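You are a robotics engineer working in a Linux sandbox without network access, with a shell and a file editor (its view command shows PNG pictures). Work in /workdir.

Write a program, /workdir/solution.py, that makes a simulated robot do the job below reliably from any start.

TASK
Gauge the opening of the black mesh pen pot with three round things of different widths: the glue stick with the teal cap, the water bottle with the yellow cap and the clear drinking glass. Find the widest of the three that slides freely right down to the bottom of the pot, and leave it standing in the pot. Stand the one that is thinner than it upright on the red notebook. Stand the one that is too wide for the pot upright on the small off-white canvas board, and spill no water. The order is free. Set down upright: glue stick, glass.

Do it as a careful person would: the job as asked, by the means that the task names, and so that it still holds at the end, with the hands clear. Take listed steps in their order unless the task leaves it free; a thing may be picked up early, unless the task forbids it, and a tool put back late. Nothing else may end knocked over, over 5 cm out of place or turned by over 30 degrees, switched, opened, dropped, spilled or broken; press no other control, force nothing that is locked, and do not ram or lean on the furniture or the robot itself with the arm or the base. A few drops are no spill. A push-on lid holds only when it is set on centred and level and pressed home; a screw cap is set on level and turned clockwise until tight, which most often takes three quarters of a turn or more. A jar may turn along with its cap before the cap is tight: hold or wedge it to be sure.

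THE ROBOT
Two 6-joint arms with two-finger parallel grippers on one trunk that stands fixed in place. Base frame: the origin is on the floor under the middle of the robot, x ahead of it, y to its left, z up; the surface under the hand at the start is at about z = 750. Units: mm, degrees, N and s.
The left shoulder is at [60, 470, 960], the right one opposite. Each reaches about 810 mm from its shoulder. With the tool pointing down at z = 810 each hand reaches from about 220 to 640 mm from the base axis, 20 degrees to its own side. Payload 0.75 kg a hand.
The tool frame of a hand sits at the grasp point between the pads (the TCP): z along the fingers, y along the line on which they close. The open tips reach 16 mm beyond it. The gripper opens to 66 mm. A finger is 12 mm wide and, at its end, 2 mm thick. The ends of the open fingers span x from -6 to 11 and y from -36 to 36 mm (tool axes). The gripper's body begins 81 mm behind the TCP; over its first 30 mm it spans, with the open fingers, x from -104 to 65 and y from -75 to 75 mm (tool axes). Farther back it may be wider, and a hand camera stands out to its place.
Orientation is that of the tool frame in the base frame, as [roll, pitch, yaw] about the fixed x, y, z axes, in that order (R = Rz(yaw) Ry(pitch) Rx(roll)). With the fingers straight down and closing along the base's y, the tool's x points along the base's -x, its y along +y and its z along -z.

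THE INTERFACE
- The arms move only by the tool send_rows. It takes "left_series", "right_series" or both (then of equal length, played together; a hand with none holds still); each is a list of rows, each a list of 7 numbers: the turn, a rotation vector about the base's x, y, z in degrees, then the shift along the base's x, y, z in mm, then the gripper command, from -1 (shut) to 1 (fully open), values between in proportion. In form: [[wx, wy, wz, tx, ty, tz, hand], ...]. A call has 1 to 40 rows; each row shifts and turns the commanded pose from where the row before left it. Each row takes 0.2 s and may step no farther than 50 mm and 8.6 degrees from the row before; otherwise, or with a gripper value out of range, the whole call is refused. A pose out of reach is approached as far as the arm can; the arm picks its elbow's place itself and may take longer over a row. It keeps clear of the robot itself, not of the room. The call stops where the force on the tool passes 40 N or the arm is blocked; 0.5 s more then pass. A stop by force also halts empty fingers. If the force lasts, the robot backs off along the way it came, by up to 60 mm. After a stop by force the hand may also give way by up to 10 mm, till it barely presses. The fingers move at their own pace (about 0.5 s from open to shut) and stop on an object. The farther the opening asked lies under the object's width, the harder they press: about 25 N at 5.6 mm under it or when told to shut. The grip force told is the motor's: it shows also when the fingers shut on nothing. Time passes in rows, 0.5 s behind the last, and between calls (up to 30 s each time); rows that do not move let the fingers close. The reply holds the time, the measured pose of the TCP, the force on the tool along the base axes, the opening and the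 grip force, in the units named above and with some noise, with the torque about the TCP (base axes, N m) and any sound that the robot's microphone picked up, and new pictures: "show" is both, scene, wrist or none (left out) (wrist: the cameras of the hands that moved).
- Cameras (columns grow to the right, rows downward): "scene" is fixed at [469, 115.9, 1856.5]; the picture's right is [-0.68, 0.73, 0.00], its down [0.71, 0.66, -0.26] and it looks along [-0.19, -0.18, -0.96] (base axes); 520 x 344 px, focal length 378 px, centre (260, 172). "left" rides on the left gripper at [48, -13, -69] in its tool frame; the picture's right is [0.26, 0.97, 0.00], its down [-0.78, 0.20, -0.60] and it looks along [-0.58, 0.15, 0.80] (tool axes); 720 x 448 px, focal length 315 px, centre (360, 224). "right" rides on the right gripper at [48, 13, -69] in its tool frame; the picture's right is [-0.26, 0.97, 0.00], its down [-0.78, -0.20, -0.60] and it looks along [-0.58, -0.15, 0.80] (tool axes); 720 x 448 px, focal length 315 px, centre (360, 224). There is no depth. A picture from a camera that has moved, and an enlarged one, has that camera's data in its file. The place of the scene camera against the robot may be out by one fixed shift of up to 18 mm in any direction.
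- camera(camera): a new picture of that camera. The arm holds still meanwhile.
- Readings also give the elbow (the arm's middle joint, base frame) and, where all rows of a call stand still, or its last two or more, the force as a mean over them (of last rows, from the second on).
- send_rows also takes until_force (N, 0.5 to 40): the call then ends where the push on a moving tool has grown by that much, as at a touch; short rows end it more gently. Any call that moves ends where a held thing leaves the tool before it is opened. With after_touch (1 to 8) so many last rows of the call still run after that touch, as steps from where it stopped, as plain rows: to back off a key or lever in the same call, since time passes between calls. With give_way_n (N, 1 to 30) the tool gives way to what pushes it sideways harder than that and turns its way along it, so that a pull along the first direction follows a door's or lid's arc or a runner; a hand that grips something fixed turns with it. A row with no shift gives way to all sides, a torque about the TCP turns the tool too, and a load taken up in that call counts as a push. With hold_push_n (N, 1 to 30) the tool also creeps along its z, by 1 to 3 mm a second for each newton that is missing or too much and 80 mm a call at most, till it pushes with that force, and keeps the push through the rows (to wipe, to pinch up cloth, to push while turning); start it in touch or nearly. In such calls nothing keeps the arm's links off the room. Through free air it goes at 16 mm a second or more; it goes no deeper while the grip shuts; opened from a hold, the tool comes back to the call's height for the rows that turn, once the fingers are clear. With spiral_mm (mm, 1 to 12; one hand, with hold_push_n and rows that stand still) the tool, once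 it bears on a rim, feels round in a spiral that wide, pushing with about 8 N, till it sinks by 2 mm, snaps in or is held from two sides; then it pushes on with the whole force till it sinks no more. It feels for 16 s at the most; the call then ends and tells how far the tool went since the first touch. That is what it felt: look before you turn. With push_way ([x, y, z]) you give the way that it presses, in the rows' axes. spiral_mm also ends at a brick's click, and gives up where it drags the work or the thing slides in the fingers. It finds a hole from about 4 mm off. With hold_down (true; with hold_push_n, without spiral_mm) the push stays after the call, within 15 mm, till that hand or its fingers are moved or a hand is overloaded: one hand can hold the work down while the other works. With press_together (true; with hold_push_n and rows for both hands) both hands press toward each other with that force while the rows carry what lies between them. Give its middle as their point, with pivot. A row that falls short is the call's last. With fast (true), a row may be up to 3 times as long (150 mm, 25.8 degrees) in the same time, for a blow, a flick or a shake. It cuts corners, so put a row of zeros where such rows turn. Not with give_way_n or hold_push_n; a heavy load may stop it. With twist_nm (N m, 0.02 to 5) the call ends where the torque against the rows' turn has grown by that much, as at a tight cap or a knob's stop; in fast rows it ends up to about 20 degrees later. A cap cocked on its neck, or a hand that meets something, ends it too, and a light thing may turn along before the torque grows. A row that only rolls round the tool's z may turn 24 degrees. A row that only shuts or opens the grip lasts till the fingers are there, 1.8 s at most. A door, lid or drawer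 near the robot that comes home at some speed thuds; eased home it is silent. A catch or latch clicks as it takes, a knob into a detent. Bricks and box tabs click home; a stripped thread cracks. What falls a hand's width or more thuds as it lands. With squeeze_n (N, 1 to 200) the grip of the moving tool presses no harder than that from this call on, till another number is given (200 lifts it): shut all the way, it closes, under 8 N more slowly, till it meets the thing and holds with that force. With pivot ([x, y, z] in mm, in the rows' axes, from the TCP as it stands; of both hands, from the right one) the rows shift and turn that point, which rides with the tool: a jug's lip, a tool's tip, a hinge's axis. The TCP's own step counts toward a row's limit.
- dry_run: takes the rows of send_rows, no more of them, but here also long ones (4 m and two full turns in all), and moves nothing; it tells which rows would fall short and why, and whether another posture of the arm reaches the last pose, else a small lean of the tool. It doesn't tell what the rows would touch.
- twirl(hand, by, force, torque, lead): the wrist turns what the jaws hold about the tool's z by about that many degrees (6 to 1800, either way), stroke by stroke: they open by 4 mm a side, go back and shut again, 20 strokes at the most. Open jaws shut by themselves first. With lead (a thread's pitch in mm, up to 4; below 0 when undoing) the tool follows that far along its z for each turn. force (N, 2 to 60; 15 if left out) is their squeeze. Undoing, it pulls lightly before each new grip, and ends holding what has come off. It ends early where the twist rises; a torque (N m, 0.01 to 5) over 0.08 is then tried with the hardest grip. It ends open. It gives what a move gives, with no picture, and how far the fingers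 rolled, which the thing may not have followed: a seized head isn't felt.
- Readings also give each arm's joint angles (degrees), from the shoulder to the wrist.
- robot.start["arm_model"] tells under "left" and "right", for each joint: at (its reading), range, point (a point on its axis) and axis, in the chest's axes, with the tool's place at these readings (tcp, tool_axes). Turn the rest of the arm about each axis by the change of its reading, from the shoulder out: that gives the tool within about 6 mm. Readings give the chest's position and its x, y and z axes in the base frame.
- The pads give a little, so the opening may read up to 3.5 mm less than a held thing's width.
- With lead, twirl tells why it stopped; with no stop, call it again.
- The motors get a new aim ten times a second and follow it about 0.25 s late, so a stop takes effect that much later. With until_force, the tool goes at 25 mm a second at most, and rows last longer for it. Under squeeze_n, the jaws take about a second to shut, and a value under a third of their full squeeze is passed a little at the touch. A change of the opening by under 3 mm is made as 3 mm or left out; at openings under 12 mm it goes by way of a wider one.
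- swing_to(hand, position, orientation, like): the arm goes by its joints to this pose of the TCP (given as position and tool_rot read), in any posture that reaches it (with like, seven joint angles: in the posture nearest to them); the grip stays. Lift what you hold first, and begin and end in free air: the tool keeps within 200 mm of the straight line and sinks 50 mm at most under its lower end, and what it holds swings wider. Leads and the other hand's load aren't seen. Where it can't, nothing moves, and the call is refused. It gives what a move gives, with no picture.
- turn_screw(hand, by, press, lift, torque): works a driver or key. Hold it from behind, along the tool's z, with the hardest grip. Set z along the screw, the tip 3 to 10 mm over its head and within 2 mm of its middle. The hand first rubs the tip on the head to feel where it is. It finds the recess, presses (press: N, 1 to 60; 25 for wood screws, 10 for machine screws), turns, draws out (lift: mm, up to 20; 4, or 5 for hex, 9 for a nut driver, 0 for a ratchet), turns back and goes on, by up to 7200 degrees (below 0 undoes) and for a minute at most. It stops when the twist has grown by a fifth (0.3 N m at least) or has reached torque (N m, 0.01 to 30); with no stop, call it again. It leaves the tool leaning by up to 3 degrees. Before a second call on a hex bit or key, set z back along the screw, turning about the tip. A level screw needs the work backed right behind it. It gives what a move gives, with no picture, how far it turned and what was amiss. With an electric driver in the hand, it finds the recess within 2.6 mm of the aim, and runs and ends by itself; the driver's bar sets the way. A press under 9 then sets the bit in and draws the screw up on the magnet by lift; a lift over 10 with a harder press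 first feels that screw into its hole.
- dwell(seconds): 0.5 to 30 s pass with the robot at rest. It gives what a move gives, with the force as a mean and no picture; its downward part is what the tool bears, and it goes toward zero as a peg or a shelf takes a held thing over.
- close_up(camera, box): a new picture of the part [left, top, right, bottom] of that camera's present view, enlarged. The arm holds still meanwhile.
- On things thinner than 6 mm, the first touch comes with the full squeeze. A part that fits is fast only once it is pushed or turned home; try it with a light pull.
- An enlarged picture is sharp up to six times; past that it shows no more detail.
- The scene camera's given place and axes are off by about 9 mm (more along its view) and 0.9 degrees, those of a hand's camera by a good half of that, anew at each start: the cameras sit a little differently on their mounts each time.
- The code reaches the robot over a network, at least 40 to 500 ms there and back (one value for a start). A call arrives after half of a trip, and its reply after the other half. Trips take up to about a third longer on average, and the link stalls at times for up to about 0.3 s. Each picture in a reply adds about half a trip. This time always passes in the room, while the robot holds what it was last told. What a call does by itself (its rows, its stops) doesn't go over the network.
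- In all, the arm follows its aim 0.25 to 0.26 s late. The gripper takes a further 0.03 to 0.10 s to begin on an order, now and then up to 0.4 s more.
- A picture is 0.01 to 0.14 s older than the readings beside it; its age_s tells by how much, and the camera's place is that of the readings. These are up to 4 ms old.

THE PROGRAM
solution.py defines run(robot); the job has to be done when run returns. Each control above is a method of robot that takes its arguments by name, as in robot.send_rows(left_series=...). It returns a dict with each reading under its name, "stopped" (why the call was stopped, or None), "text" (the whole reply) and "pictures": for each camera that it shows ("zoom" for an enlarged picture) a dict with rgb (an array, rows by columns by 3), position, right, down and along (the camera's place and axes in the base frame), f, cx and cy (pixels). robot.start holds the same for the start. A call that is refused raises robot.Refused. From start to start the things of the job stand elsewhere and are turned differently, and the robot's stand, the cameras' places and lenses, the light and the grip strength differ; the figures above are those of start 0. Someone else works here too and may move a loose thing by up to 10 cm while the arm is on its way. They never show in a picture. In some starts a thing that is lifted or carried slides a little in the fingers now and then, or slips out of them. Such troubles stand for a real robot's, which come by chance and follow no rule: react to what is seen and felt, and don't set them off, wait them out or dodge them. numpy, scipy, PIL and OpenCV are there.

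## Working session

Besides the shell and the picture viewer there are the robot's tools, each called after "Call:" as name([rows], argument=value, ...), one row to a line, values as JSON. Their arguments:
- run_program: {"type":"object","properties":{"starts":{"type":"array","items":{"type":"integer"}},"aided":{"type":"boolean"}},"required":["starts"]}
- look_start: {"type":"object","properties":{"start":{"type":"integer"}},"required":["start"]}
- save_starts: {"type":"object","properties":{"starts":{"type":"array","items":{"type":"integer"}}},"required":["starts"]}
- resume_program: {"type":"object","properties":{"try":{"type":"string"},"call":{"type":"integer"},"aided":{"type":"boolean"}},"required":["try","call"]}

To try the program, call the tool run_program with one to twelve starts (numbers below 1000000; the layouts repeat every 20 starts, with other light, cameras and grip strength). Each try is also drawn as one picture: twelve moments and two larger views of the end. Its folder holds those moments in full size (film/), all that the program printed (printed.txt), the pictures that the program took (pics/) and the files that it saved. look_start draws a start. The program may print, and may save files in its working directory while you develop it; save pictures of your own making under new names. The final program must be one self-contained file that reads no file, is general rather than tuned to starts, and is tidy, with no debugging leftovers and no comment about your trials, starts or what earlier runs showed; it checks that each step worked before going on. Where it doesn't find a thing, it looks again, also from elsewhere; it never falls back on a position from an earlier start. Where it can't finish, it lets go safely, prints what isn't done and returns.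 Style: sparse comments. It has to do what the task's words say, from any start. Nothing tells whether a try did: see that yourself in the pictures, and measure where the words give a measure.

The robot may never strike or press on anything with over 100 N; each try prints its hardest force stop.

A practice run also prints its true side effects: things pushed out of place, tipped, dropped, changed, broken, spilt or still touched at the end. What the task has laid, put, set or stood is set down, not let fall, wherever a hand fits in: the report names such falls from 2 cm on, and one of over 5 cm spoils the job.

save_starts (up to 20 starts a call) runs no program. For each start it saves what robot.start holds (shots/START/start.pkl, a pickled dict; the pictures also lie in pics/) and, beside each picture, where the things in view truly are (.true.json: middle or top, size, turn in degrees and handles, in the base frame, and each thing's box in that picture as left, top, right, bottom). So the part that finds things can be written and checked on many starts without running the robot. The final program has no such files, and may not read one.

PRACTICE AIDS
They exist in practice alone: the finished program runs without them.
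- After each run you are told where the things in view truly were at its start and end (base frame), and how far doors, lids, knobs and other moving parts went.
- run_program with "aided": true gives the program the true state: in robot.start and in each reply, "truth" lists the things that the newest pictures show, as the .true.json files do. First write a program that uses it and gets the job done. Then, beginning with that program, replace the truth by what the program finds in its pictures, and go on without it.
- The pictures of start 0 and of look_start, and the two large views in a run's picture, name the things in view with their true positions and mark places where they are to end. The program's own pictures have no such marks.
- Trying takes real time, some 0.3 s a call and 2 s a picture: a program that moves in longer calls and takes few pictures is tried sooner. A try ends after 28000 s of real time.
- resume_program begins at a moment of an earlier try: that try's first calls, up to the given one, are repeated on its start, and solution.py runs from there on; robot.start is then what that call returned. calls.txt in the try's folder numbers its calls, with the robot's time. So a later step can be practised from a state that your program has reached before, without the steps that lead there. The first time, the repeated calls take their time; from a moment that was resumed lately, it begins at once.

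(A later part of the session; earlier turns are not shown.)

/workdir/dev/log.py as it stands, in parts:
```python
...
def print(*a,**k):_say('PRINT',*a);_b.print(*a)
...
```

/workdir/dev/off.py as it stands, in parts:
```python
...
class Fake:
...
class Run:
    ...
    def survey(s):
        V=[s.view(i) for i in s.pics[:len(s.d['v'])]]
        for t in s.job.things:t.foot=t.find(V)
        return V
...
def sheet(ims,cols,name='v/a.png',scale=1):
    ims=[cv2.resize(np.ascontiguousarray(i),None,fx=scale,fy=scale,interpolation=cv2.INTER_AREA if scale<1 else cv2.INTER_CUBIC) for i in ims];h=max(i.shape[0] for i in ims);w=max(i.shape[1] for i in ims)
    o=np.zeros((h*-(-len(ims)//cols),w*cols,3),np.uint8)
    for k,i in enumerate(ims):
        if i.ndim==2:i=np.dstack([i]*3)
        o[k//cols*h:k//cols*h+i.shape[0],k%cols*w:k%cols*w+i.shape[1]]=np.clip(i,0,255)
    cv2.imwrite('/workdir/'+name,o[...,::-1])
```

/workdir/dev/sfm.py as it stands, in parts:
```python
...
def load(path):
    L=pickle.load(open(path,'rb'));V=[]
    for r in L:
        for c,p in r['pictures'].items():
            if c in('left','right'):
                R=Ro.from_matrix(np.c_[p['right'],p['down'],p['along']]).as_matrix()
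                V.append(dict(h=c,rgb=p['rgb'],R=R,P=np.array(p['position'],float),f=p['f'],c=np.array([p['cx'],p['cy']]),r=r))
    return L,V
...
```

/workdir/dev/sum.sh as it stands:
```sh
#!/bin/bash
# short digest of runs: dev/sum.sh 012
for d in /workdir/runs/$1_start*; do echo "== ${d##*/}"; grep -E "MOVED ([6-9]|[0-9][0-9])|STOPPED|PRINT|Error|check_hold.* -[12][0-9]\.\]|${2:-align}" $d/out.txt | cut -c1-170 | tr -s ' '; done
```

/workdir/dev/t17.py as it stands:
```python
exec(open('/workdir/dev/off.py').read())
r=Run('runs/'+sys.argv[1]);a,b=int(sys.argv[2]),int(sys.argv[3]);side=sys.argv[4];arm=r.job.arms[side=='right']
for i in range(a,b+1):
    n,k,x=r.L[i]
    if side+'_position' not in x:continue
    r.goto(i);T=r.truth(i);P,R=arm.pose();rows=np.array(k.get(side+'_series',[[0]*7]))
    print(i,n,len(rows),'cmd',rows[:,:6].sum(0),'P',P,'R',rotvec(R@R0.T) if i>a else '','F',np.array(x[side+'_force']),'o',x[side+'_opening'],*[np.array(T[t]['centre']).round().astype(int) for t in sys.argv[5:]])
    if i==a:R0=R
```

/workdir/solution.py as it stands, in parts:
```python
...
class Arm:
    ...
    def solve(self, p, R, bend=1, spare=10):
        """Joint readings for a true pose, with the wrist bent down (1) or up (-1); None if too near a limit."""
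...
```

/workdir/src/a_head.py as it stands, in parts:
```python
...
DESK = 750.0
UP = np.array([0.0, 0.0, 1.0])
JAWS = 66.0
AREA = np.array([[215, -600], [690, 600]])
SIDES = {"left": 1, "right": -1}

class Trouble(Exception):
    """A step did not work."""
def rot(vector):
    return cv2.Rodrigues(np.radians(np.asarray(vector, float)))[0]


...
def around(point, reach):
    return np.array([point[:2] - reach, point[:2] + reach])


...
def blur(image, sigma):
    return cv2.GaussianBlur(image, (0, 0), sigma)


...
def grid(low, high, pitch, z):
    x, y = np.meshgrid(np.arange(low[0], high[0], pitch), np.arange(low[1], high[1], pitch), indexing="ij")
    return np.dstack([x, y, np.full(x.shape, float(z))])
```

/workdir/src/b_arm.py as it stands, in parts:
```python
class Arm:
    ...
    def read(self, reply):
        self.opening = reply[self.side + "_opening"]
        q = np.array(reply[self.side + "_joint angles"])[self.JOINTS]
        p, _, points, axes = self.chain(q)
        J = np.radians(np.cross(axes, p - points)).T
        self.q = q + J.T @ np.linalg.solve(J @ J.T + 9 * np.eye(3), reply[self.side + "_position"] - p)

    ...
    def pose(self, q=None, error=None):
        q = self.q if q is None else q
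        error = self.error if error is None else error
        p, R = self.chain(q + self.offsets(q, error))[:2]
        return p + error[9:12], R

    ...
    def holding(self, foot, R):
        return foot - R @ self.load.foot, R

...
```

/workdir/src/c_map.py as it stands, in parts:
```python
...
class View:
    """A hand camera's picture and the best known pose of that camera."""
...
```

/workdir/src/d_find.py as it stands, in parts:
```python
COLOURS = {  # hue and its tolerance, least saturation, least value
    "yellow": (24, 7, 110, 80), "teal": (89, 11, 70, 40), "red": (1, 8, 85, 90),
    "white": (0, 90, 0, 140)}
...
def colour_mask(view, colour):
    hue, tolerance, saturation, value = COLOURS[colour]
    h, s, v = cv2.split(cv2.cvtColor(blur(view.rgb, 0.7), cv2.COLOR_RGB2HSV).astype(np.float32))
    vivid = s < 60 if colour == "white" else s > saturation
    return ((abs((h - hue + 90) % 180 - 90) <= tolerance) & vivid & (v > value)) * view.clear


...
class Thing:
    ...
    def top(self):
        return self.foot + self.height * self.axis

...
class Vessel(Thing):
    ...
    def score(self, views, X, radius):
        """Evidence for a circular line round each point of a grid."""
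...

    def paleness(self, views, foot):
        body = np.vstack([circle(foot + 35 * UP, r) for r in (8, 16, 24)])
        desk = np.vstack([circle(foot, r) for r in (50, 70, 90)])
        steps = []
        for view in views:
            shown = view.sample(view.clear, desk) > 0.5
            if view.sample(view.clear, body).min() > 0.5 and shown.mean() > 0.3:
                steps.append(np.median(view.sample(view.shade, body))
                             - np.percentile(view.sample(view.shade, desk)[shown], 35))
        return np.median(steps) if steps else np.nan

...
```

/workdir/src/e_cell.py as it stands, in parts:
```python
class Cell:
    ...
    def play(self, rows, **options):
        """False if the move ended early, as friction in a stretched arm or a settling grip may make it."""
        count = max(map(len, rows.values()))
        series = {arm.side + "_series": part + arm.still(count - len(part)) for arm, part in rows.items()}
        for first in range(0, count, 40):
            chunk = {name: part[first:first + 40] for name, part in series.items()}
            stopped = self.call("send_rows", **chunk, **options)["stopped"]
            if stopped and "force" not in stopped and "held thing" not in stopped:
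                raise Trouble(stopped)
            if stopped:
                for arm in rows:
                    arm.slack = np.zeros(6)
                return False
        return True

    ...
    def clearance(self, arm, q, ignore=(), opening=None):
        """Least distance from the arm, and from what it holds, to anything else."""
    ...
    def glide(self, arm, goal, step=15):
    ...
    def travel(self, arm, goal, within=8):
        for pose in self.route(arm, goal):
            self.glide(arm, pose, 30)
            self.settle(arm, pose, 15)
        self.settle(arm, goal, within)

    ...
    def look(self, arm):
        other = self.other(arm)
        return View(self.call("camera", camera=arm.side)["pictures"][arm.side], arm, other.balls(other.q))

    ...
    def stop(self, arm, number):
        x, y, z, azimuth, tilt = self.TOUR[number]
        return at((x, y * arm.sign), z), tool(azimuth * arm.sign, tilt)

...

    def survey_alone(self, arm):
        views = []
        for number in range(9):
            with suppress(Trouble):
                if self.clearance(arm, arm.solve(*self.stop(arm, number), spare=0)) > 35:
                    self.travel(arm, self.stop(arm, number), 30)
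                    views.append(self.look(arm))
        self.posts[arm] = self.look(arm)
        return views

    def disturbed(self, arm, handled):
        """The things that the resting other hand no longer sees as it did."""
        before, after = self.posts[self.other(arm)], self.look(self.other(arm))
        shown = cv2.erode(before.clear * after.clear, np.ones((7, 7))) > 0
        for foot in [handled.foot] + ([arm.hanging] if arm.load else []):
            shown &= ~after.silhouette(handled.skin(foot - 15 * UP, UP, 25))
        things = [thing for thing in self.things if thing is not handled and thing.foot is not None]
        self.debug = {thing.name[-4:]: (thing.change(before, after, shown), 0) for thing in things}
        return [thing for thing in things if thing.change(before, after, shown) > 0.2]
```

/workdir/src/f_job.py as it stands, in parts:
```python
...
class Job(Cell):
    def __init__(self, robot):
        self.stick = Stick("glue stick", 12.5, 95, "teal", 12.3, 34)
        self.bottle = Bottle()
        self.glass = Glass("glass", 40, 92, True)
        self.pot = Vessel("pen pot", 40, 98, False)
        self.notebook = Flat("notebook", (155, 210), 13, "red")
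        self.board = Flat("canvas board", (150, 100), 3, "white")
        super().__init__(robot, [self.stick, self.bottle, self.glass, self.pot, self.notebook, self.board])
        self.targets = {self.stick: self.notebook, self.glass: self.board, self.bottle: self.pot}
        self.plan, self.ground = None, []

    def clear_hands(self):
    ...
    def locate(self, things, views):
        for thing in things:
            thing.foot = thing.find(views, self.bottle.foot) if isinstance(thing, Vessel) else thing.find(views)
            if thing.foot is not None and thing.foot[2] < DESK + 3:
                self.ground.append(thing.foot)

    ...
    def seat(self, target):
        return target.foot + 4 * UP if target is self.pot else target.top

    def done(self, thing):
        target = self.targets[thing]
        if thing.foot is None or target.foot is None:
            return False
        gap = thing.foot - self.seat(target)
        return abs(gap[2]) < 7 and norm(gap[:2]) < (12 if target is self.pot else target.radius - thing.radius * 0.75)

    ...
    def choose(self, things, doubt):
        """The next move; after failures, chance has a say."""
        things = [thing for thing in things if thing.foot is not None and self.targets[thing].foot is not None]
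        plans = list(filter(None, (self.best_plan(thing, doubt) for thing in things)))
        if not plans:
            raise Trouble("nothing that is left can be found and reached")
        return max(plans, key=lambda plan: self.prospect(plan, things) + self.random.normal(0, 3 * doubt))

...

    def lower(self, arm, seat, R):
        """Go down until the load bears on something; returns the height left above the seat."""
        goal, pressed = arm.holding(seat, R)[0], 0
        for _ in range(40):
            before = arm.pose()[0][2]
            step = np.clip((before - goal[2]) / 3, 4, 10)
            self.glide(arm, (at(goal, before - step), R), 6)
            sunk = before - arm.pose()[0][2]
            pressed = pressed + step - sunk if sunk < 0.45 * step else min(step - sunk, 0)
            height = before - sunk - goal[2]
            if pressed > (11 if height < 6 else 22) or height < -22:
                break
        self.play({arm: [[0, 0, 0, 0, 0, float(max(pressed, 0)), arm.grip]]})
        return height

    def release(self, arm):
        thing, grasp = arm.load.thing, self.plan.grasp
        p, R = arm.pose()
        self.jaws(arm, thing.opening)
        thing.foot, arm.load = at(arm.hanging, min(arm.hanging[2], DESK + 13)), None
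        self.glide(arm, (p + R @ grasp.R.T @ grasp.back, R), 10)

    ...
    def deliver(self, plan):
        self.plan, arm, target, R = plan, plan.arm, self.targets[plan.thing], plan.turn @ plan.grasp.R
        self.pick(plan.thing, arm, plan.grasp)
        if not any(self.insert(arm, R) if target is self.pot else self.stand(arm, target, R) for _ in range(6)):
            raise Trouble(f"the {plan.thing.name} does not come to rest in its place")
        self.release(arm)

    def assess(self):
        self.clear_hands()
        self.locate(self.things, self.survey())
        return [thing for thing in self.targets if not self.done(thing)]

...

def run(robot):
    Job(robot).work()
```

```bash
cd /workdir && dev/sum.sh 021 "align|lower|True o" | grep -v "check_hold.*False"
```

```text
== 021_start107
 141 c65 lower left [375. 388. 763.] -> -1.4 
 243 c112 check_hold right -> True o 3.2 foot [ 449.4 -217.9 763.1] [ 2. -1. -7.]0.22
 278 c135 lower right [ 387. -404. 753.] -> -8.0 
 408 c194 align right -> True -2.0/0.75 1.0/0.79 0.0/0.71 1.0/0.51 [ 3.1 -0.2] true [3. 0.]
 441 c213 lower right [415.1 -1. 754. ] -> 2.4 
== 021_start109
 194 c77 lower left [367. 336. 763.] -> -0.1 
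 348 c146 lower right [ 339. -420. 753.] -> -2.0 
 498 c205 align right -> True 1.0/0.66 -0.5/0.70 2.0/0.46 -1.0/0.67 [-0.7 -2.9] true [-2. -2.]
 540 c225 lower right [407.5 116. 754. ] -> 2.4 
== 021_start110
 134 c56 align right -> True -2.0/0.52 -0.5/0.52 -1.5/0.63 1.5/0.44 [1.5 2.6] true [1. 1.]
 164 c74 lower right [338.3 -34.3 754. ] -> 4.3 
 342 c167 lower left [359. 280. 763.] -> -0.4 
 461 c232 STOPPED stopped in row 5 (right hand): the force on the tool passed its limit at 40 N (the readings are from after the stop); the commanded pose is now the me
 465 c235 lower right [ 319. -428. 753.] -> -2.5 
== 021_start111
 127 c62 lower left [435. 436. 763.] -> 0.4 
 273 c139 lower right [ 403. -388. 753.] -> -1.5 
 398 c200 align left -> True 0.0/0.64 0.5/0.41 1.5/0.59 0.0/0.65 [-0.4 -2. ] true [-1. -2.]
 431 c220 lower left [408.1 177.9 754. ] -> 1.6 
== 021_start112
 139 c65 lower left [407. 372. 763.] -> -0.7 
 247 c118 check_hold right -> True o 3.9 foot [ 373.2 -326.3 772.6] [-1. 1. -6.]0.31
 262 c128 lower right [ 395. -380. 753.] -> 3.2 
 402 c192 align right -> True 2.0/0.54 -10.0/0.51 2.0/0.51 -11.0/0.55 [-10.7 -9.7] true [-10. -10.]
 413 c198 ~ pot [417 -8 750 0] MOVED 6
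 437 c212 lower right [420.9 -5.6 754. ] -> 1.8 
== 021_start113
 148 c62 lower left [363. 352. 763.] -> 3.2 
 315 c139 lower right [ 427. -444. 753.] -> -0.1 
 462 c200 align right -> True -1.5/0.52 10.5/0.69 0.0/0.71 7.5/0.53 [11.1 4.9] true [9. 6.]
 498 c218 lower right [472.7 61.6 754. ] -> 3.8 
```

```bash
cd /workdir && python3 dev/t17.py 021_start112 192 214 right "water bottle" lid "pen pot" | sed 's/send_rows//' | tr -s ' ' | cut -c1-160; grep -A9 "pick water" runs/021_start11[23]/out.txt | cut -c22-130;  python3 dev/t17.py 021_start110 227 235 right "brush water glass" 2>&1| sed 's/send_rows//' | tr -s ' ' | cut -c1-160; python3 - <<'E'
exec(open('/workdir/dev/off.py').read())
r=Run('runs/021_start110');print(r.L[231][2]['right_joint angles'])
E
```

```text
.txt: 369 c175  pick water bottle right grasp ->  
.txt- 372 c176      ~ bottle [ 476 -234  801    1] 
.txt- 372 c177   check_hold right -> False o 25.8 foot [ 470.2 -235.8  804. ] [ 2.  2. -3.]0.12
.txt- 377 c178      ~ bottle [ 476 -230  871    2] 
.txt- 377 c179   check_hold right -> False o 25.8 foot [ 470.8 -231.1  874.4] [ 2.  1. -1.]0.15
.txt- 380 c180      ~ bottle [ 463 -173  869    2] 
.txt- 380 c181   check_hold right -> False o 25.8 foot [ 458.  -174.   872.2] [ 2.  0. -2.]0.15
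.txt- 384 c182      ~ bottle [ 452 -116  871    3] 
.txt- 384 c183   check_hold right -> False o 25.8 foot [ 448.4 -117.8  874.6] [-1.  1. -2.]0.15
.txt- 388 c184      ~ bottle [438 -61 868   2] 

.txt: 432 c186  pick water bottle right grasp ->  
.txt- 436 c187      ~ bottle [ 426 -131  801    1] 
.txt- 436 c188   check_hold right -> False o 25.2 foot [ 423.2 -132.5  805.3] [ 2.  2. -2.]0.12
.txt- 440 c189      ~ bottle [ 428 -128  869    1] 
.txt- 440 c190   check_hold right -> False o 25.2 foot [ 425.6 -127.4  873.9] [ 1.  0. -1.]0.16
.txt- 444 c191      ~ bottle [443 -65 869   1] 
.txt- 444 c192   check_hold right -> False o 24.9 foot [441.2 -64.6 872.9] [1. 0. 0.]0.16
.txt- 449 c193      ~ bottle [457  -2 866   1] 
.txt- 449 c194   check_hold right -> False o 24.9 foot [454.6  -1.6 870.1] [ 1.  0. -1.]0.15
.txt- 453 c195      ~ bottle [470  57 864   3] 
227 5 cmd [-0.2 0. -0.2 0. 1.4 -4. ] P [ 325.2 -463.5 831. ] R F [ 1. -1.4 4.2] o 3.0 [ 323 -425 806]
228 5 cmd [-0.4 -0. 0.2 0.4 -1.2 -4.1] P [ 325.1 -463.8 826.6] R [-0.5 0.2 0.1] F [-0.8 -0.3 4.5] o 3.0 [ 323 -425 801]
229 5 cmd [ 0.4 -0.3 -0.2 0.9 -0.7 -3.9] P [ 326.6 -464.4 823.9] R [-0.1 -0.2 0.2] F [ 2.8 -0.7 8.8] o 3.0 [ 324 -425 799]
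230 5 cmd [-0.2 0.3 -0.4 -0.9 1.4 -4. ] P [ 327. -464.6 823.6] R [-0.1 -0.4 0. ] F [-0.1 -2.4 25. ] o 3.0 [ 324 -425 799]
231 5 cmd [-0.1 0.4 -0. -1.2 0.7 -4. ] P [ 327.6 -464.3 823. ] R [-0.4 -0.8 -0.1] F [-4.4 -5.4 34.4] o 2.6 [ 325 -425 799]
232 5 cmd [ 0.2 0.7 0.4 -1.8 0.5 -4. ] P [ 327.9 -464. 822.8] R [-0.3 -0.9 0.4] F [-3.6 -0.5 3.7] o 2.6 [ 325 -425 799]
233 5 cmd [ 0.3 1.9 -0.7 -4.4 0.7 -8.6] P [ 327.9 -464.2 822.6] R [-0.1 -0.9 0.1] F [-14.1 -0.6 18.3] o 2.6 [ 325 -425 799]
234 5 cmd [-0. 0.9 -0.1 -2.2 0.5 -4.1] P [ 328.2 -464.4 822.5] R [-0.1 -0.8 0.1] F [-13.7 -1.1 29.5] o 2.6 [ 325 -425 799]
235 1 cmd [ 0. 0. 0. 0. 0. 14.6] P [ 322.4 -464.1 823.6] R [-0.1 1.3 -0.9] F [-3.7 0.1 -3.9] o 2.6 [ 320 -425 800]
[-2.8, 3.5, 0.0, 137.4, 10.0, 37.9, -11.6]Traceback (most recent call last):
  File "/workdir/dev/t17.py", line 7, in <module>
    print(i,n,len(rows),'cmd',rows[:,:6].sum(0),'P',P,'R',rotvec(R@R0.T) if i>a else '','F',np.array(x[side+'_force']),'o',x[side+'_opening'],*[np.array(T[t]['centre']).round().astype(int) for t in sys.argv[5:]])
                                                                   ^^
NameError: name 'R0' is not defined. Did you mean: 'R'?
```

```bash
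cd /workdir && sed -i 's/^for i in range(a,b+1):/R0=None\nfor i in range(a,b+1):/; s/if i>a else/if R0 is not None else/; s/    if i==a:R0=R/    if R0 is None:R0=R/' dev/t17.py && cat > dev/t19.py <<'E'
exec(open('/workdir/dev/off.py').read())
for path in sys.argv[1:]:
    r=Run(path);ev=r.d['ev']
    for k,(name,n,a) in enumerate(ev):
        if name!='lower':continue
        side='right' if 'right' in a else 'left';m=ev[k-1][1];o=[];z=None
        for i in range(m-2,n+1):
            x=r.L[i][2]
            if side+'_position' not in x:continue
            if z is not None and i>m:o.append('%.0f/%.0f'%(z-x[side+'_position'][2],x[side+'_force'][2]))
            z=x[side+'_position'][2]
        print(path[5:].replace('_start',':'),a.split()[-1][:3],' '.join(o if len(o)<11 else o[:3]+['..']+o[-7:]))
E
python3 dev/t19.py runs/017_* runs/021_*; python3 dev/t17.py 021_start112 193 204 right "water bottle" lid "pen pot" | sed 's/send_rows//' | tr -s ' ' | cut -c1-160
```

```text
017:101 763 7/5 6/3 4/5 4/5 0/9 0/17
017:101 753 7/3 5/-0 5/2 5/3 5/2 4/2 3/3 0/14 0/14
017:101 ]) 11/2 10/3 10/2 .. 10/2 9/2 6/2 7/0 3/3 1/4 0/5
017:102 763 9/6 5/5 4/6 2/7 1/18 0/22 0/29
017:102 753 6/5 7/4 4/4 4/6 5/3 3/4 5/1 2/16 0/23 1/26
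017:102 ]) 10/4 10/5 11/4 .. 8/5 8/2 2/4 5/3 3/3 0/6 0/5
017:104 763 8/6 5/6 4/5 4/6 2/13 0/16 0/24
017:104 753 10/2 6/2 2/3 4/2 5/3 6/0 4/1 2/11 0/18 0/25
017:104 ]) 10/3 10/2 10/3 .. 6/2 4/2 5/2 5/1 2/3 -0/3 1/0
017:105 763 8/6 5/7 3/7 5/7 1/10 0/15 0/20
017:105 753 6/2 8/3 4/-0 2/12 0/14 0/18
017:105 ]) 11/2 10/3 10/2 .. 8/2 3/2 3/2 5/2 0/4 0/4 0/4
017:107 763 9/6 4/4 5/6 4/6 2/11 0/18 0/16
017:107 753 10/3 6/3 5/2 3/3 4/2 3/6 1/16 0/22 -0/23
017:107 ]) 11/4 10/3 11/2 .. 8/3 4/2 3/3 4/3 3/3 0/6 -0/5
017:107 ]) 12/4 10/3 10/3 .. 3/3 4/3 4/3 2/4 3/5 0/6 0/8
017:108 ]) 10/5 10/5 10/6 .. 9/5 3/5 6/5 5/5 3/6 0/7 -0/8
017:108 763 8/6 4/6 4/7 4/7 2/13 0/22 2/25
017:108 753 8/3 6/2 4/3 4/3 1/15 0/21 0/28
021:107 763 10/6 4/7 5/6 3/5 2/8 0/12 0/22 0/26 -0/4
021:107 753 10/2 6/2 3/4 .. 3/2 3/2 2/12 0/21 0/27 0/33 -0/2
021:107 ]) 14/2 11/2 8/3 .. 4/3 1/3 2/3 0/3 -0/4 0/6 0/-3
021:109 763 7/6 5/6 3/6 4/5 1/15 0/21 0/29 0/33 -1/7
021:109 753 9/4 6/3 4/3 4/4 2/11 0/20 1/28 0/35 -0/4
021:109 ]) 4/2 6/-4 10/2 .. 6/2 3/1 4/1 0/4 -0/1 0/2 -0/-2
021:110 ]) 12/4 10/5 10/4 .. 7/4 1/4 3/5 0/7 0/3 0/6 -0/-4
021:110 763 9/6 5/7 4/6 5/7 0/13 0/14 0/24 1/30 -1/8
021:110 753 9/5 5/5 4/4 .. 2/9 0/25 1/34 0/4 0/18 0/30 -1/-4
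021:111 763 9/5 6/5 3/6 3/6 1/6 0/18 0/15 0/22 -0/5
021:111 753 7/3 5/3 3/3 4/4 5/2 0/13 0/21 0/28 1/31 -0/1
021:111 ]) 10/1 9/4 11/5 .. 3/3 2/7 -0/8 0/13 1/6 -0/16 -0/-3
021:112 763 8/7 4/6 5/6 4/6 1/10 0/15 0/23 0/24 -0/3
021:112 753 11/3 4/4 4/5 1/17 0/22 0/32 -0/2
021:112 ]) 5/3 9/-0 10/4 .. 5/3 5/3 3/3 0/4 0/3 0/1 -0/-4
021:113 763 8/7 5/7 4/7 2/15 0/16 0/19 0/29 -0/6
021:113 753 6/3 5/3 4/3 4/2 1/9 0/17 0/22 0/27 -1/1
021:113 ]) 11/4 10/3 9/2 .. 5/3 5/2 1/4 0/3 0/2 1/5 -1/-1
193 5 cmd [ 0.9 -0.9 -0.3 -14.4 -15.3 11. ] P [ 412.6 -12.1 1055.4] R F [13.7 15.2 -8. ] o 25.8 [417 -10 968] [ 414 -12 1071] [423 -5 799]
194 4 cmd [ 1.1 -0.8 -0.1 1.6 3.2 13.6] P [ 412.9 -11. 1062.6] R [ 0.6 -0.3 -0. ] F [ 1.6 -0.5 -15.1] o 25.8 [418 -8 975] [ 415 -11 1078] [423 -5 799]
195 6 cmd [ -2.2 1.5 -0.2 0.2 0.1 -36.8] P [ 410.8 -13.3 1058. ] R [ 1.2 -0.4 -0.4] F [2.8 1. 3.4] o 25.8 [416 -10 970] [ 413 -14 1074] [423 -5 799]
196 6 cmd [ 0.2 -0.5 0.4 3.4 5. -2.2] P [ 410.9 -9. 1049. ] R [ 0.8 -0.7 0.2] F [ -9.7 -11.1 -0.4] o 25.8 [417 -6 961] [ 413 -9 1065] [423 -5 799]
197 6 cmd [ -1.1 1. -0.6 1.1 -6.3 -17.5] P [ 413.5 -13. 1038.7] R [ 0.1 -0.5 -0.3] F [0.9 2.3 4.1] o 25.8 [419 -11 951] [ 415 -13 1054] [423 -5 799]
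198 6 cmd [ 0.5 0. 0.3 -2.3 2.9 -9.9] P [ 410.7 -10.8 1028.3] R [ 0.7 -0.4 0.2] F [0.4 2.9 3.3] o 25.2 [414 -11 940] [ 413 -11 1044] [417 -8 799]
199 6 cmd [ -0.3 -0.1 -0.5 2.4 -1.1 -10. ] P [ 413.5 -12.3 1018.1] R [ 0.5 -0. -0.6] F [1.4 0.5 3.9] o 24.9 [416 -13 930] [ 416 -12 1034] [416 -9 799]
200 6 cmd [ 0.1 -0.3 0.6 -1.3 1.5 -9.8] P [ 411.9 -10. 1008.7] R [ 0.6 -0.5 0.1] F [1.9 2.8 3.5] o 24.9 [415 -11 921] [ 414 -10 1024] [416 -9 799]
201 6 cmd [ 0.1 0.3 -0.5 1.2 -1.9 -10. ] P [413.5 -11.1 998.6] R [ 0.7 -0.1 -0.3] F [2.2 1.3 3.2] o 24.9 [416 -12 911] [ 416 -11 1014] [416 -9 799]
202 6 cmd [-0.3 -0.5 0.4 -1.4 0.3 -9.8] P [410.5 -12.1 989.5] R [ 0.5 -0.4 0.1] F [3. 3.3 2. ] o 24.9 [413 -13 901] [ 413 -12 1005] [416 -10 799]
203 6 cmd [ 0.7 -0.7 -0.5 5.2 3.3 -3.1] P [413.4 -10.6 978.5] R [ 0.3 -0.7 -0.2] F [ -8. -11.2 2.4] o 24.9 [417 -12 891] [416 -10 994] [415 -10 799]
204 6 cmd [ -0.4 1.1 -0. -3.4 -3.9 -16.7] P [412.1 -11.7 969.6] R [ 0.5 -0.4 -0.1] F [1.7 3. 3.7] o 24.9 [415 -13 882] [415 -12 985] [415 -10 799]
```

```bash
cd /workdir && python3 - <<'E'
def sub(path,a,b,n=1):
    s=open(path).read();assert s.count(a)>=1,(path,a);open(path,'w').write(s.replace(a,b) if n==0 else s.replace(a,b,n))
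f='src/f_job.py'
s=open(f).read();i=s.index('    def lower(');j=s.index('    def release(')
s=s[:i]+'''    def lower(self, arm, seat, R):
        """Go down until the load bears on something, then ease off; returns the height left above the seat."""
        goal, pressed, friction = arm.holding(seat, R)[0], 0, 10
        height = arm.pose()[0][2] - goal[2]
        for _ in range(60):
            before, step = height, np.clip(height / 3, 4, 10)
            self.glide(arm, (goal + (before - step) * UP, R), 6)
            height = arm.pose()[0][2] - goal[2]
            if before - height > 0.45 * step:
                pressed, friction = min(step - before + height, 0), arm.force[2]
            else:
                pressed += step - before + height
            if pressed > (11 if height < 6 else 22) or pressed > 3 and arm.force[2] > friction + 9 or height < -22:
                break
        self.play({arm: [[0, 0, 0, 0, 0, float(max(pressed, 0)), arm.grip]]})
        return height

'''+s[j:];open(f,'w').write(s)
sub('src/b_arm.py','''        self.opening = reply[self.side + "_opening"]''','''        self.opening, self.force = reply[self.side + "_opening"], reply[self.side + "_force"]''')
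E
grep -B8 -A14 "book.*MOVED 73" runs/016_start105/out.txt | cut -c1-170;  grep -B5 -A8 "pot.*MOVED 78" runs/015_start15/out.txt | cut -c1-170
```

```text
1656 c849  carry left [460. 180. 784.]  -> True 
1658 c850      ~ stick [462 182 772   1] 
1660 c851      ~ stick [463 181 764   1] 
1662 c852      ~ stick [463 181 760   0] 
1664 c853      ~ stick [465 180 757   0] 
1665 c854      ~ stick [464 180 753   0] 
1667 c855      ~ stick [466 179 751   0] 
1672 c858  lower left [460. 180. 750.]  -> -1.4 
1678 c860      ~ book [468 354 750   0] MOVED 73
1678 c860  release left ->  
1678 c860 put_down left ->  
1748 c893 locate ->  stick [461.  179.  750.1] ottle [479.   -3.6 754.2] glass [ 477. -338.  750.] n pot [480.   -1.2 750. ] ebook [463. 356. 750.] board [ 475. -336.  75
   TRUE stick [466 179 751   0] book [468 354 750   0] bottle [481  -3 754   0] pot [484  -3 750   0] glass [ 475 -336  752    1] board [ 475 -334  750    0]
1748 c893 choose (glue stick) 3 -> plan(glue stick 35 left cost 0.0) 
1760 c898    disturbed left glue stick -> () ttle 0.07/6616 lass 0.22/9851  pot 0.05/3907 book 0.08/1972 oard 0.21/16611
1760 c898   confirm left glue stick -> [459.  180.  750.1] [-2.  1.  3.]0.25
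1763 c901    disturbed left glue stick -> () ttle 0.11/5976 lass 0.28/9813  pot 0.07/3919 book 0.09/1424 oard 0.26/16570
1763 c901   confirm left glue stick -> [459.  180.  750.1] [0. 0. 3.]0.29
1767 c902   settle ->  err [-0.6  0.1 -0. ] 0.2 calls 0
1768 c903  pick glue stick left grasp ->  
1771 c904      ~ stick [466 179 780   1] 
1771 c905   check_hold left -> False o 23.4 foot [459.7 179.4 780. ] [0. 0. 2.]0.28
1771 c906   disturbed left glue stick -> () ttle 0.28/5578 lass 0.43/9761  pot 0.19/3895 book 0.16/1409 oard 0.39/16501
 195 c85  deliver TROUBLE a move was stopped (stopped in row 5 (left hand): the force on the tool passed its limit at 40 N (the readings are from after the stop); the com
 195 c85  PRINT Looking again: a move was stopped (stopped in row 5 (left hand): the force on the tool passed its limit at 40 N (the readings are from after the stop); th
 259 c115 assess ->  stick [524.2 126.1 751.1] ottle [420.6 -24.  750. ] glass [ 456.  -336.9  750. ] n pot [366.1 107.  750. ] ebook [435. 452. 750.] board [ 455. -336. 
   TRUE stick [529 125 750   0] book [441 451 750   0] bottle [425 -25 750   0] pot [371 106 750   0] glass [ 457 -337  752    1] board [ 459 -337  750    0]
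 259 c115 choose (glue stick water bottle) -> plan(glue stick 23 left cost 0.0) 
 271 c117       ~ pot [449 109 750   0] MOVED 78
 274 c119   confirm left glue stick -> [525.2 126.1 751.1] [1. 0. 1.]0.29
 276 c121   confirm left glue stick -> [525.2 126.1 751.1] [0. 0. 1.]0.31
 281 c123       ~ pot [447 110 750   0] MOVED 2
 281 c123   settle ->  err [1.3 0.  0.9] 0.3 calls 1
 283 c125  pick glue stick left grasp ->  [-1.  2.  2.]0.30
 287 c126      ~ stick [530 126 776   1] 
 287 c127   check_hold left ->  o 23.4 foot [524.  129.1 777.7] [ 1. -1.  0.]0.32
 289 c128      ~ stick [529 126 778   1] 
```

```bash
cd /workdir && cat > dev/t20.py <<'E'
exec(open('/workdir/dev/off.py').read())
def rim(s,views):
    X=grid(*around(s.foot,50),1,DESK+s.height-1.5);radii=np.arange(30,44.1,0.5)
    sc=[s.score(views,X,r)[48:53,48:53].max() for r in radii]
    return radii[np.argmax(sc)],max(sc)
for path in sys.argv[1:]:
    r=Run(path);V=r.survey();t=time.time();print(path[5:],'%.1f %.2f'%rim(r.job.glass,V),'%.1f %.2f'%rim(r.job.pot,V),'%.1fs'%(time.time()-t),end=' | ')
E
python3 dev/t20.py runs/015_* runs/017_* runs/021_*
```

```text
015_start12 39.5 0.42 39.5 0.54 1.1s | 015_start13 38.5 0.46 39.5 0.51 1.1s | 015_start15 38.5 0.44 39.5 0.59 1.1s | 015_start16 38.5 0.41 39.0 0.54 1.1s | 015_start18 39.0 0.45 39.5 0.49 1.1s | 015_start19 39.0 0.36 39.0 0.53 1.1s | 017_start101 38.5 0.43 39.0 0.55 1.1s | 017_start102 39.5 0.41 40.0 0.50 1.1s | 017_start104 38.5 0.40 38.5 0.57 1.1s | 017_start105 38.5 0.43 39.5 0.54 1.1s | 017_start107 39.0 0.42 39.5 0.55 1.1s | 017_start108 38.0 0.46 39.5 0.60 1.1s | 021_start107 39.0 0.42 39.5 0.54 1.1s | 021_start109 38.0 0.40 39.5 0.51 1.1s | 021_start110 38.5 0.45 39.5 0.49 1.1s | 021_start111 38.5 0.44 39.5 0.53 1.1s | 021_start112 39.5 0.45 39.5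 0.53 1.1s | 021_start113 38.5 0.45 39.5 0.54 1.1s | 
```

```bash
cd /workdir && python3 - <<'E'
def sub(path,a,b,n=1):
    s=open(path).read();assert s.count(a)>=1,(path,a);open(path,'w').write(s.replace(a,b) if n==0 else s.replace(a,b,n))
f='src/f_job.py';c='src/e_cell.py';d='src/d_find.py'
s=open(c).read();i=s.index('    def survey_alone(');j=s.index('    def disturbed(')
s=s[:i]+'''    def survey_alone(self, arm, scatter=0):
        """One hand's tour, as far as the way is free; with scatter, it looks from other places."""
        views = []
        for number in range(len(self.TOUR)):
            (p, R), (x, y, turn) = self.stop(arm, number), self.random.uniform(-scatter, scatter, 3)
            pose = p + (x, y, 0), rot(turn / 2 * UP) @ R
            q = arm.solve(*pose, spare=0)
            if q is not None and self.clearance(arm, q) > 35:
                with suppress(Trouble):
                    self.travel(arm, pose, 30)
                    views.append(self.look(arm))
        self.posts[arm] = self.look(arm)
        return views

'''+s[j:];open(c,'w').write(s)
sub(d,'''    def paleness(''','''    def rim(self, views):
        """The rim's radius at the middle of the wall."""
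        X = grid(*around(self.foot, 50), 1, self.top[2] - 1.5)
        return max(np.arange(30, 44, 0.5), key=lambda radius: self.score(views, X, radius)[48:53, 48:53].max())

    def paleness(''')
sub(f,'''        self.targets = {self.stick: self.notebook, self.glass: self.board, self.bottle: self.pot}
        self.plan, self.ground = None, []
''','''        self.targets, self.plan, self.ground = {}, None, []
''')
s=open(f).read();i=s.index('    def assess(');j=s.index('def run(')
s=s[:i]+'''    def gauge(self, views):
        """Compare the glass with the pot's opening by eye. The next widest thing has to prove its fit by sliding in."""
        if self.glass.foot is None or self.pot.foot is None:
            raise Trouble("the glass and the pen pot are not both to be seen")
        if self.glass.rim(views) + WALL / 2 < self.pot.rim(views) - WALL / 2:
            raise Trouble("the glass does not look too wide for the pen pot")
        return {self.stick: self.notebook, self.glass: self.board, self.bottle: self.pot}

    def assess(self):
        """Look the desk over with empty hands; returns the things that are not yet in their places."""
        self.clear_hands()
        views = self.survey()
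        self.locate(self.things, views)
        missing = [thing for thing in self.things if thing.foot is None]
        if missing:
            views += [view for arm in self.arms for view in self.survey_alone(arm, 60)]
            self.locate(missing, views)
        self.targets = self.targets or self.gauge(views)
        return [thing for thing in self.targets if not self.done(thing)]

    def work(self):
        left, failures = [self.stick, self.glass, self.bottle], 0
        for _ in range(12):
            try:
                left = self.assess()
                if not left:
                    return
                self.deliver(self.choose(left, min(failures, 3)))
            except (Trouble, self.robot.Refused) as trouble:
                failures += 1
                print("Looking again:", trouble)
        with suppress(Trouble, self.robot.Refused):
            left = self.assess()
        if left:
            print("Not done:", ", ".join(thing.name for thing in left))


'''+s[j:];open(f,'w').write(s)
sub('src/a_head.py','JAWS = 66.0\n','JAWS = 66.0\nWALL = 3.0\n')
E
cat src/*.py dev/log.py > solution.py; python3 -c "import json;print(json.dumps(json.load(open('shots/3/pics/000_left.true.json')))[:700])"
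```

```text
{"time_s": 0.0, "things": [{"name": "glue stick", "centre": [409.0, 149.0, 798.0], "size": [25.0, 24.0, 97.0], "yaw": 41.0, "tilt": 0, "foot_top_z": [750.0, 847.0], "box": [334, 137, 362, 196]}, {"name": "notebook", "centre": [428.0, 374.0, 756.0], "size": [155.0, 210.0, 13.0], "yaw": -52.0, "tilt": 0, "foot_top_z": [750.0, 763.0], "box": [433, 115, 574, 261]}, {"name": "water bottle", "centre": [409.0, -63.0, 856.0], "size": [64.0, 64.0, 213.0], "yaw": -91.0, "tilt": 0, "foot_top_z": [750.0, 963.0], "box": [0, 56, 184, 180]}, {"name": "pen pot", "centre": [456.0, 72.0, 799.0], "size": [80.0, 80.0, 98.0], "yaw": -84.0, "tilt": 0, "foot_top_z": [750.0, 848.0], "box": [225, 131, 310, 241]}, {"
```

Call:
save_starts(starts=[200,201,202,203,204,205,206,207,208,209,210,211,212,213,214,215,216,217,218,219])

```text
shots/200: start.pkl, pics/000_scene.true.json, pics/000_right.true.json, pics/000_left.true.json
shots/201: start.pkl, pics/000_scene.true.json, pics/000_right.true.json, pics/000_left.true.json
shots/202: start.pkl, pics/000_scene.true.json, pics/000_right.true.json, pics/000_left.true.json
shots/203: start.pkl, pics/000_scene.true.json, pics/000_right.true.json, pics/000_left.true.json
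shots/204: start.pkl, pics/000_scene.true.json, pics/000_right.true.json, pics/000_left.true.json
shots/205: start.pkl, pics/000_scene.true.json, pics/000_right.true.json, pics/000_left.true.json
shots/206: start.pkl, pics/000_scene.true.json, pics/000_right.true.json, pics/000_left.true.json
shots/207: start.pkl, pics/000_scene.true.json, pics/000_right.true.json, pics/000_left.true.json
shots/208: start.pkl, pics/000_scene.true.json, pics/000_right.true.json, pics/000_left.true.json
shots/209: start.pkl, pics/000_scene.true.json, pics/000_right.true.json, pics/000_left.true.json
shots/210: start.pkl, pics/000_scene.true.json, pics/000_right.true.json, pics/000_left.true.json
shots/211: start.pkl, pics/000_scene.true.json, pics/000_right.true.json, pics/000_left.true.json
shots/212: start.pkl, pics/000_scene.true.json, pics/000_right.true.json, pics/000_left.true.json
shots/213: start.pkl, pics/000_scene.true.json, pics/000_right.true.json, pics/000_left.true.json
shots/214: start.pkl, pics/000_scene.true.json, pics/000_right.true.json, pics/000_left.true.json
shots/215: start.pkl, pics/000_scene.true.json, pics/000_right.true.json, pics/000_left.true.json
shots/216: start.pkl, pics/000_scene.true.json, pics/000_right.true.json, pics/000_left.true.json
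shots/217: start.pkl, pics/000_scene.true.json, pics/000_right.true.json, pics/000_left.true.json
shots/218: start.pkl, pics/000_scene.true.json, pics/000_right.true.json, pics/000_left.true.json
shots/219: start.pkl, pics/000_scene.true.json, pics/000_right.true.json, pics/000_left.true.json
```

Call:
save_starts(starts=[220,221,222,223,224,225,226,227,228,229,230,231,232,233,234,235,236,237,238,239])

```text
shots/220: start.pkl, pics/000_scene.true.json, pics/000_right.true.json, pics/000_left.true.json
shots/221: start.pkl, pics/000_scene.true.json, pics/000_right.true.json, pics/000_left.true.json
shots/222: start.pkl, pics/000_scene.true.json, pics/000_right.true.json, pics/000_left.true.json
shots/223: start.pkl, pics/000_scene.true.json, pics/000_right.true.json, pics/000_left.true.json
shots/224: start.pkl, pics/000_scene.true.json, pics/000_right.true.json, pics/000_left.true.json
shots/225: start.pkl, pics/000_scene.true.json, pics/000_right.true.json, pics/000_left.true.json
shots/226: start.pkl, pics/000_scene.true.json, pics/000_right.true.json, pics/000_left.true.json
shots/227: start.pkl, pics/000_scene.true.json, pics/000_right.true.json, pics/000_left.true.json
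shots/228: start.pkl, pics/000_scene.true.json, pics/000_right.true.json, pics/000_left.true.json
shots/229: start.pkl, pics/000_scene.true.json, pics/000_right.true.json, pics/000_left.true.json
shots/230: start.pkl, pics/000_scene.true.json, pics/000_right.true.json, pics/000_left.true.json
shots/231: start.pkl, pics/000_scene.true.json, pics/000_right.true.json, pics/000_left.true.json
shots/232: start.pkl, pics/000_scene.true.json, pics/000_right.true.json, pics/000_left.true.json
shots/233: start.pkl, pics/000_scene.true.json, pics/000_right.true.json, pics/000_left.true.json
shots/234: start.pkl, pics/000_scene.true.json, pics/000_right.true.json, pics/000_left.true.json
shots/235: start.pkl, pics/000_scene.true.json, pics/000_right.true.json, pics/000_left.true.json
shots/236: start.pkl, pics/000_scene.true.json, pics/000_right.true.json, pics/000_left.true.json
shots/237: start.pkl, pics/000_scene.true.json, pics/000_right.true.json, pics/000_left.true.json
shots/238: start.pkl, pics/000_scene.true.json, pics/000_right.true.json, pics/000_left.true.json
shots/239: start.pkl, pics/000_scene.true.json, pics/000_right.true.json, pics/000_left.true.json
```

Call:
save_starts(starts=[240,241,242,243,244,245,246,247,248,249,250,251,252,253,254,255,256,257,258,259])

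```text
shots/240: start.pkl, pics/000_scene.true.json, pics/000_right.true.json, pics/000_left.true.json
shots/241: start.pkl, pics/000_scene.true.json, pics/000_right.true.json, pics/000_left.true.json
shots/242: start.pkl, pics/000_scene.true.json, pics/000_right.true.json, pics/000_left.true.json
shots/243: start.pkl, pics/000_scene.true.json, pics/000_right.true.json, pics/000_left.true.json
shots/244: start.pkl, pics/000_scene.true.json, pics/000_right.true.json, pics/000_left.true.json
shots/245: start.pkl, pics/000_scene.true.json, pics/000_right.true.json, pics/000_left.true.json
shots/246: start.pkl, pics/000_scene.true.json, pics/000_right.true.json, pics/000_left.true.json
shots/247: start.pkl, pics/000_scene.true.json, pics/000_right.true.json, pics/000_left.true.json
shots/248: start.pkl, pics/000_scene.true.json, pics/000_right.true.json, pics/000_left.true.json
shots/249: start.pkl, pics/000_scene.true.json, pics/000_right.true.json, pics/000_left.true.json
shots/250: start.pkl, pics/000_scene.true.json, pics/000_right.true.json, pics/000_left.true.json
shots/251: start.pkl, pics/000_scene.true.json, pics/000_right.true.json, pics/000_left.true.json
shots/252: start.pkl, pics/000_scene.true.json, pics/000_right.true.json, pics/000_left.true.json
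shots/253: start.pkl, pics/000_scene.true.json, pics/000_right.true.json, pics/000_left.true.json
shots/254: start.pkl, pics/000_scene.true.json, pics/000_right.true.json, pics/000_left.true.json
shots/255: start.pkl, pics/000_scene.true.json, pics/000_right.true.json, pics/000_left.true.json
shots/256: start.pkl, pics/000_scene.true.json, pics/000_right.true.json, pics/000_left.true.json
shots/257: start.pkl, pics/000_scene.true.json, pics/000_right.true.json, pics/000_left.true.json
shots/258: start.pkl, pics/000_scene.true.json, pics/000_right.true.json, pics/000_left.true.json
shots/259: start.pkl, pics/000_scene.true.json, pics/000_right.true.json, pics/000_left.true.json
```

```bash
cd /workdir && cat > dev/t21.py <<'E'
exec(open('/workdir/dev/off.py').read())
import json
# colour statistics of the things' faces in the start pictures of both hand cameras, and overall picture quality
rows=[];ims={}
for d in sorted(glob.glob('shots/*'),key=lambda x:int(x[6:])):
    st=pickle.load(open(d+'/start.pkl','rb'));j=Job(Fake(st))
    for arm in j.arms:
        v=View(st['pictures'][arm.side],arm,[]);hsv=cv2.cvtColor(blur(v.rgb,0.7),cv2.COLOR_RGB2HSV).astype(float)
        for t in json.load(open(f'{d}/pics/000_{arm.side}.true.json'))['things']:
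            c={'notebook':'red','small canvas board':'white','lid':'yellow','glue stick':'teal'}.get(t['name'])
            if not c:continue
            l,u,r,b=t['box'];m=np.zeros(v.rgb.shape[:2],bool);m[u:b,l:r]=1;m&=v.clear>0
            if m.sum()<0.7*(r-l)*(b-u) or min(l,u)<3 or r>716 or b>444:continue
            h,s,val=hsv[m].T;dh=(h-COLOURS[c][0]+90)%180-90
            loose=(val>100)&(s<90) if c=='white' else (abs(dh)<20)&(s>60)&(val>(25 if c=='teal' else 75))
            if loose.sum()<30:continue
            rows.append((c,d[6:],arm.side[0],(colour_mask(v,c)[m]>0).sum()/loose.sum(),*np.median([dh[loose],s[loose],val[loose]],1),loose.sum()))
            ims[rows[-1]]=cv2.resize(v.rgb[u:b,l:r],(120,120))
out=[]
for c in COLOURS:
    R=[x for x in rows if x[0]==c];A=np.array([x[3:7] for x in R]);print(c,len(R),COLOURS[c]);print(np.percentile(A*[100,1,1,1],[0,5,50,95,100],axis=0).T)
    R.sort(key=lambda x:x[3]);print([(x[1]+x[2],round(x[3],2),*map(int,x[4:])) for x in R[:5]]);out+=[ims[x] for x in R[:10]]
sheet(out,10)
E
python3 dev/t21.py | sed 's/np.float64//g'
```

```text
Traceback (most recent call last):
  File "/workdir/dev/t21.py", line 12, in <module>
    l,u,r,b=t['box'];m=np.zeros(v.rgb.shape[:2],bool);m[u:b,l:r]=1;m&=v.clear>0
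            ~^^^^^^^
KeyError: 'box'
```

View /workdir/v/a.png

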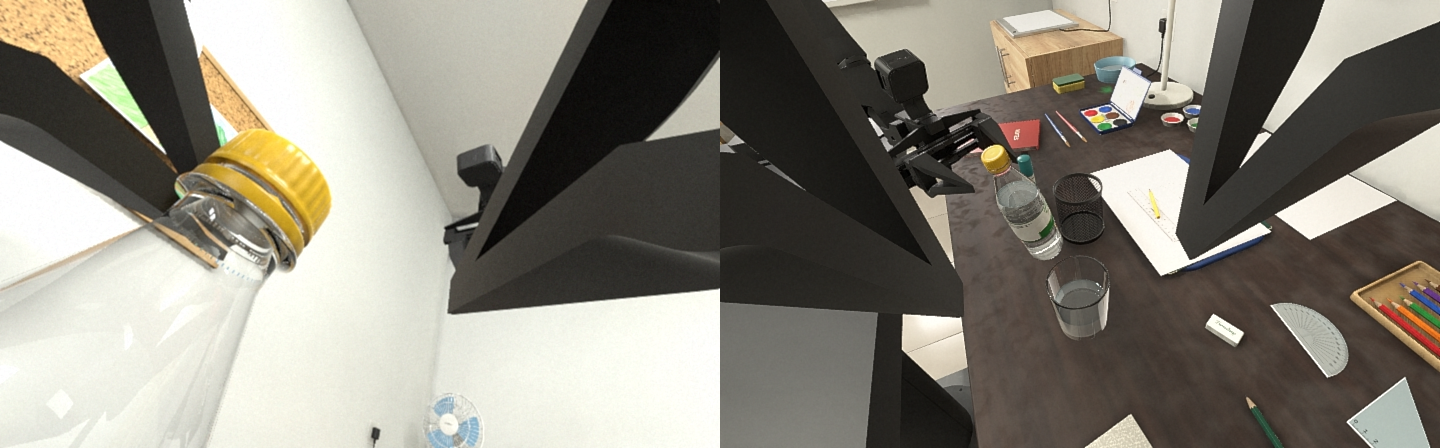

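```bash
cd /workdir && sed -i "s/if not c:continue/if not c or 'box' not in t:continue/" dev/t21.py && python3 dev/t21.py | sed 's/np.float64//g'
```

```text
yellow 46 (24, 7, 110, 80)
[[ 79.5  90.   94.7  98.2  98.5]
 [ -5.   -2.8  -1.    0.    2. ]
 [173.  176.  196.  204.  211. ]
 [156.  183.8 226.5 250.5 254. ]]
[('240r', (0.8), -5, 192, 234, 752), ('244r', (0.89), -2, 185, 223, 993), ('15r', (0.9), -2, 175, 156, 305), ('207r', (0.91), 0, 188, 224, 1457), ('214r', (0.91), 0, 183, 241, 1401)]
teal 83 (89, 11, 70, 40)
[[ 95.   95.2  96.9  98.   98.2]
 [ -3.   -2.    1.    4.    5. ]
 [117.  122.  129.  142.9 146. ]
 [ 92.   99.1 128.5 147.9 156. ]]
[('212l', (0.95), 2, 125, 151, 1267), ('227l', (0.95), 1, 121, 150, 523), ('259l', (0.95), -2, 123, 116, 627), ('11l', (0.95), 3, 135, 108, 592), ('256l', (0.95), 3, 123, 118, 683)]
red 46 (1, 8, 85, 90)
[[ 85.3  92.1  96.9  98.1  98.3]
 [ -1.   -1.    0.    1.    1. ]
 [137.  140.2 151.  160.5 162. ]
 [128.  154.8 190.5 218.2 254. ]]
[('259l', (0.85), 1, 162, 184, 15759), ('231l', (0.9), 1, 162, 193, 10618), ('215l', (0.92), 1, 154, 254, 11037), ('200l', (0.93), 1, 156, 189, 15565), ('252l', (0.94), 0, 153, 213, 8493)]
white 63 (0, 90, 0, 140)
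[[  6.4  90.8  97.3  98.   98.2]
 [-86.    1.1  20.   39.9  68. ]
 [  1.    6.   18.   38.   63. ]
 [169.  175.1 206.  236.7 255. ]]
[('240r', (0.06), 11, 63, 200, 7225), ('243r', (0.84), 0, 1, 202, 14255), ('3r', (0.86), 17, 18, 209, 11279), ('211r', (0.91), 33, 11, 206, 10564), ('11r', (0.92), 19, 24, 207, 10856)]
```

```bash
cd /workdir && cat > dev/t22.py <<'E'
exec(open('/workdir/dev/off.py').read())
import json
rows=[];ims={}
for d in sorted(glob.glob('shots/*'),key=lambda x:int(x[6:])):
    st=pickle.load(open(d+'/start.pkl','rb'));j=Job(Fake(st))
    for arm in j.arms:
        v=View(st['pictures'][arm.side],arm,[]);ims[d[6:]+arm.side[0]]=v.rgb
        F=v.rgb[cv2.erode((v.clear==0).astype(np.uint8),np.ones((25,25)))>0].astype(float);g=F.sum(1);fing=F[g<np.percentile(g,70)].mean(0)
        for t in json.load(open(f'{d}/pics/000_{arm.side}.true.json'))['things']:
            if t['name']!='small canvas board' or 'box' not in t:continue
            l,u,r,b=t['box'];m=np.zeros(v.rgb.shape[:2],bool);m[u:b,l:r]=1;m&=(v.clear>0)&(v.rgb.max(2)>140)
            if m.sum()>2000:
                w=np.median(v.rgb[m],0);rows.append((d[6:]+arm.side[0],*np.log(w[[0,2]]/w[1])*100,*np.log(fing[[0,2]]/fing[1])*100,fing[1],v.rgb.mean()))
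A=np.array([x[1:] for x in rows]);print('std board',A[:,:2].std(0),'after',(A[:,:2]-A[:,2:4]).std(0),'mean',A.mean(0));print(np.percentile(A[:,:2]-A[:,2:4],[0,100],axis=0))
for x in sorted(rows,key=lambda x:x[1]-x[2])[:3]+sorted(rows,key=lambda x:x[1]-x[2])[-4:]:print(x[0],np.array(x[1:]))
K=sorted(ims,key=lambda k:ims[k].mean());sharp=sorted(ims,key=lambda k:cv2.Laplacian(blur(ims[k][...,1].astype(np.float32),1),-1).std()/ims[k].mean())
show=['240r','240l',K[0],K[-1],sharp[0],sharp[1]];print(show);sheet([ims[k][::-1,::-1] for k in show],3,scale=0.7)
E
python3 dev/t22.py
```

```text
std board [3.2 3.3] after [1.3 1.2] mean [ 2.1 -5.6  3.4 -3.6 42.9 89. ]
[[-8.3 -4.6]
 [ 0.9  1.1]]
235r [-5.4  2.4 -5.4  6.4 47.6 92.7]
225r [ -3.1   2.2  -2.5   5.8  54.8 112.4]
207r [-3.4  0.5 -2.1  3.3 44.  84.6]
249r [  7.2  -9.3   8.4  -7.3  50.6 102.6]
12r [  5.4 -13.    6.7 -11.5  40.6  89.9]
229r [  6.7 -13.    9.8 -14.2  39.9  81.4]
240r [ 16.8 -11.3  20.9 -11.1  35.4  83.2]
['240r', '240l', '255r', '251l', '215l', '251l']
```

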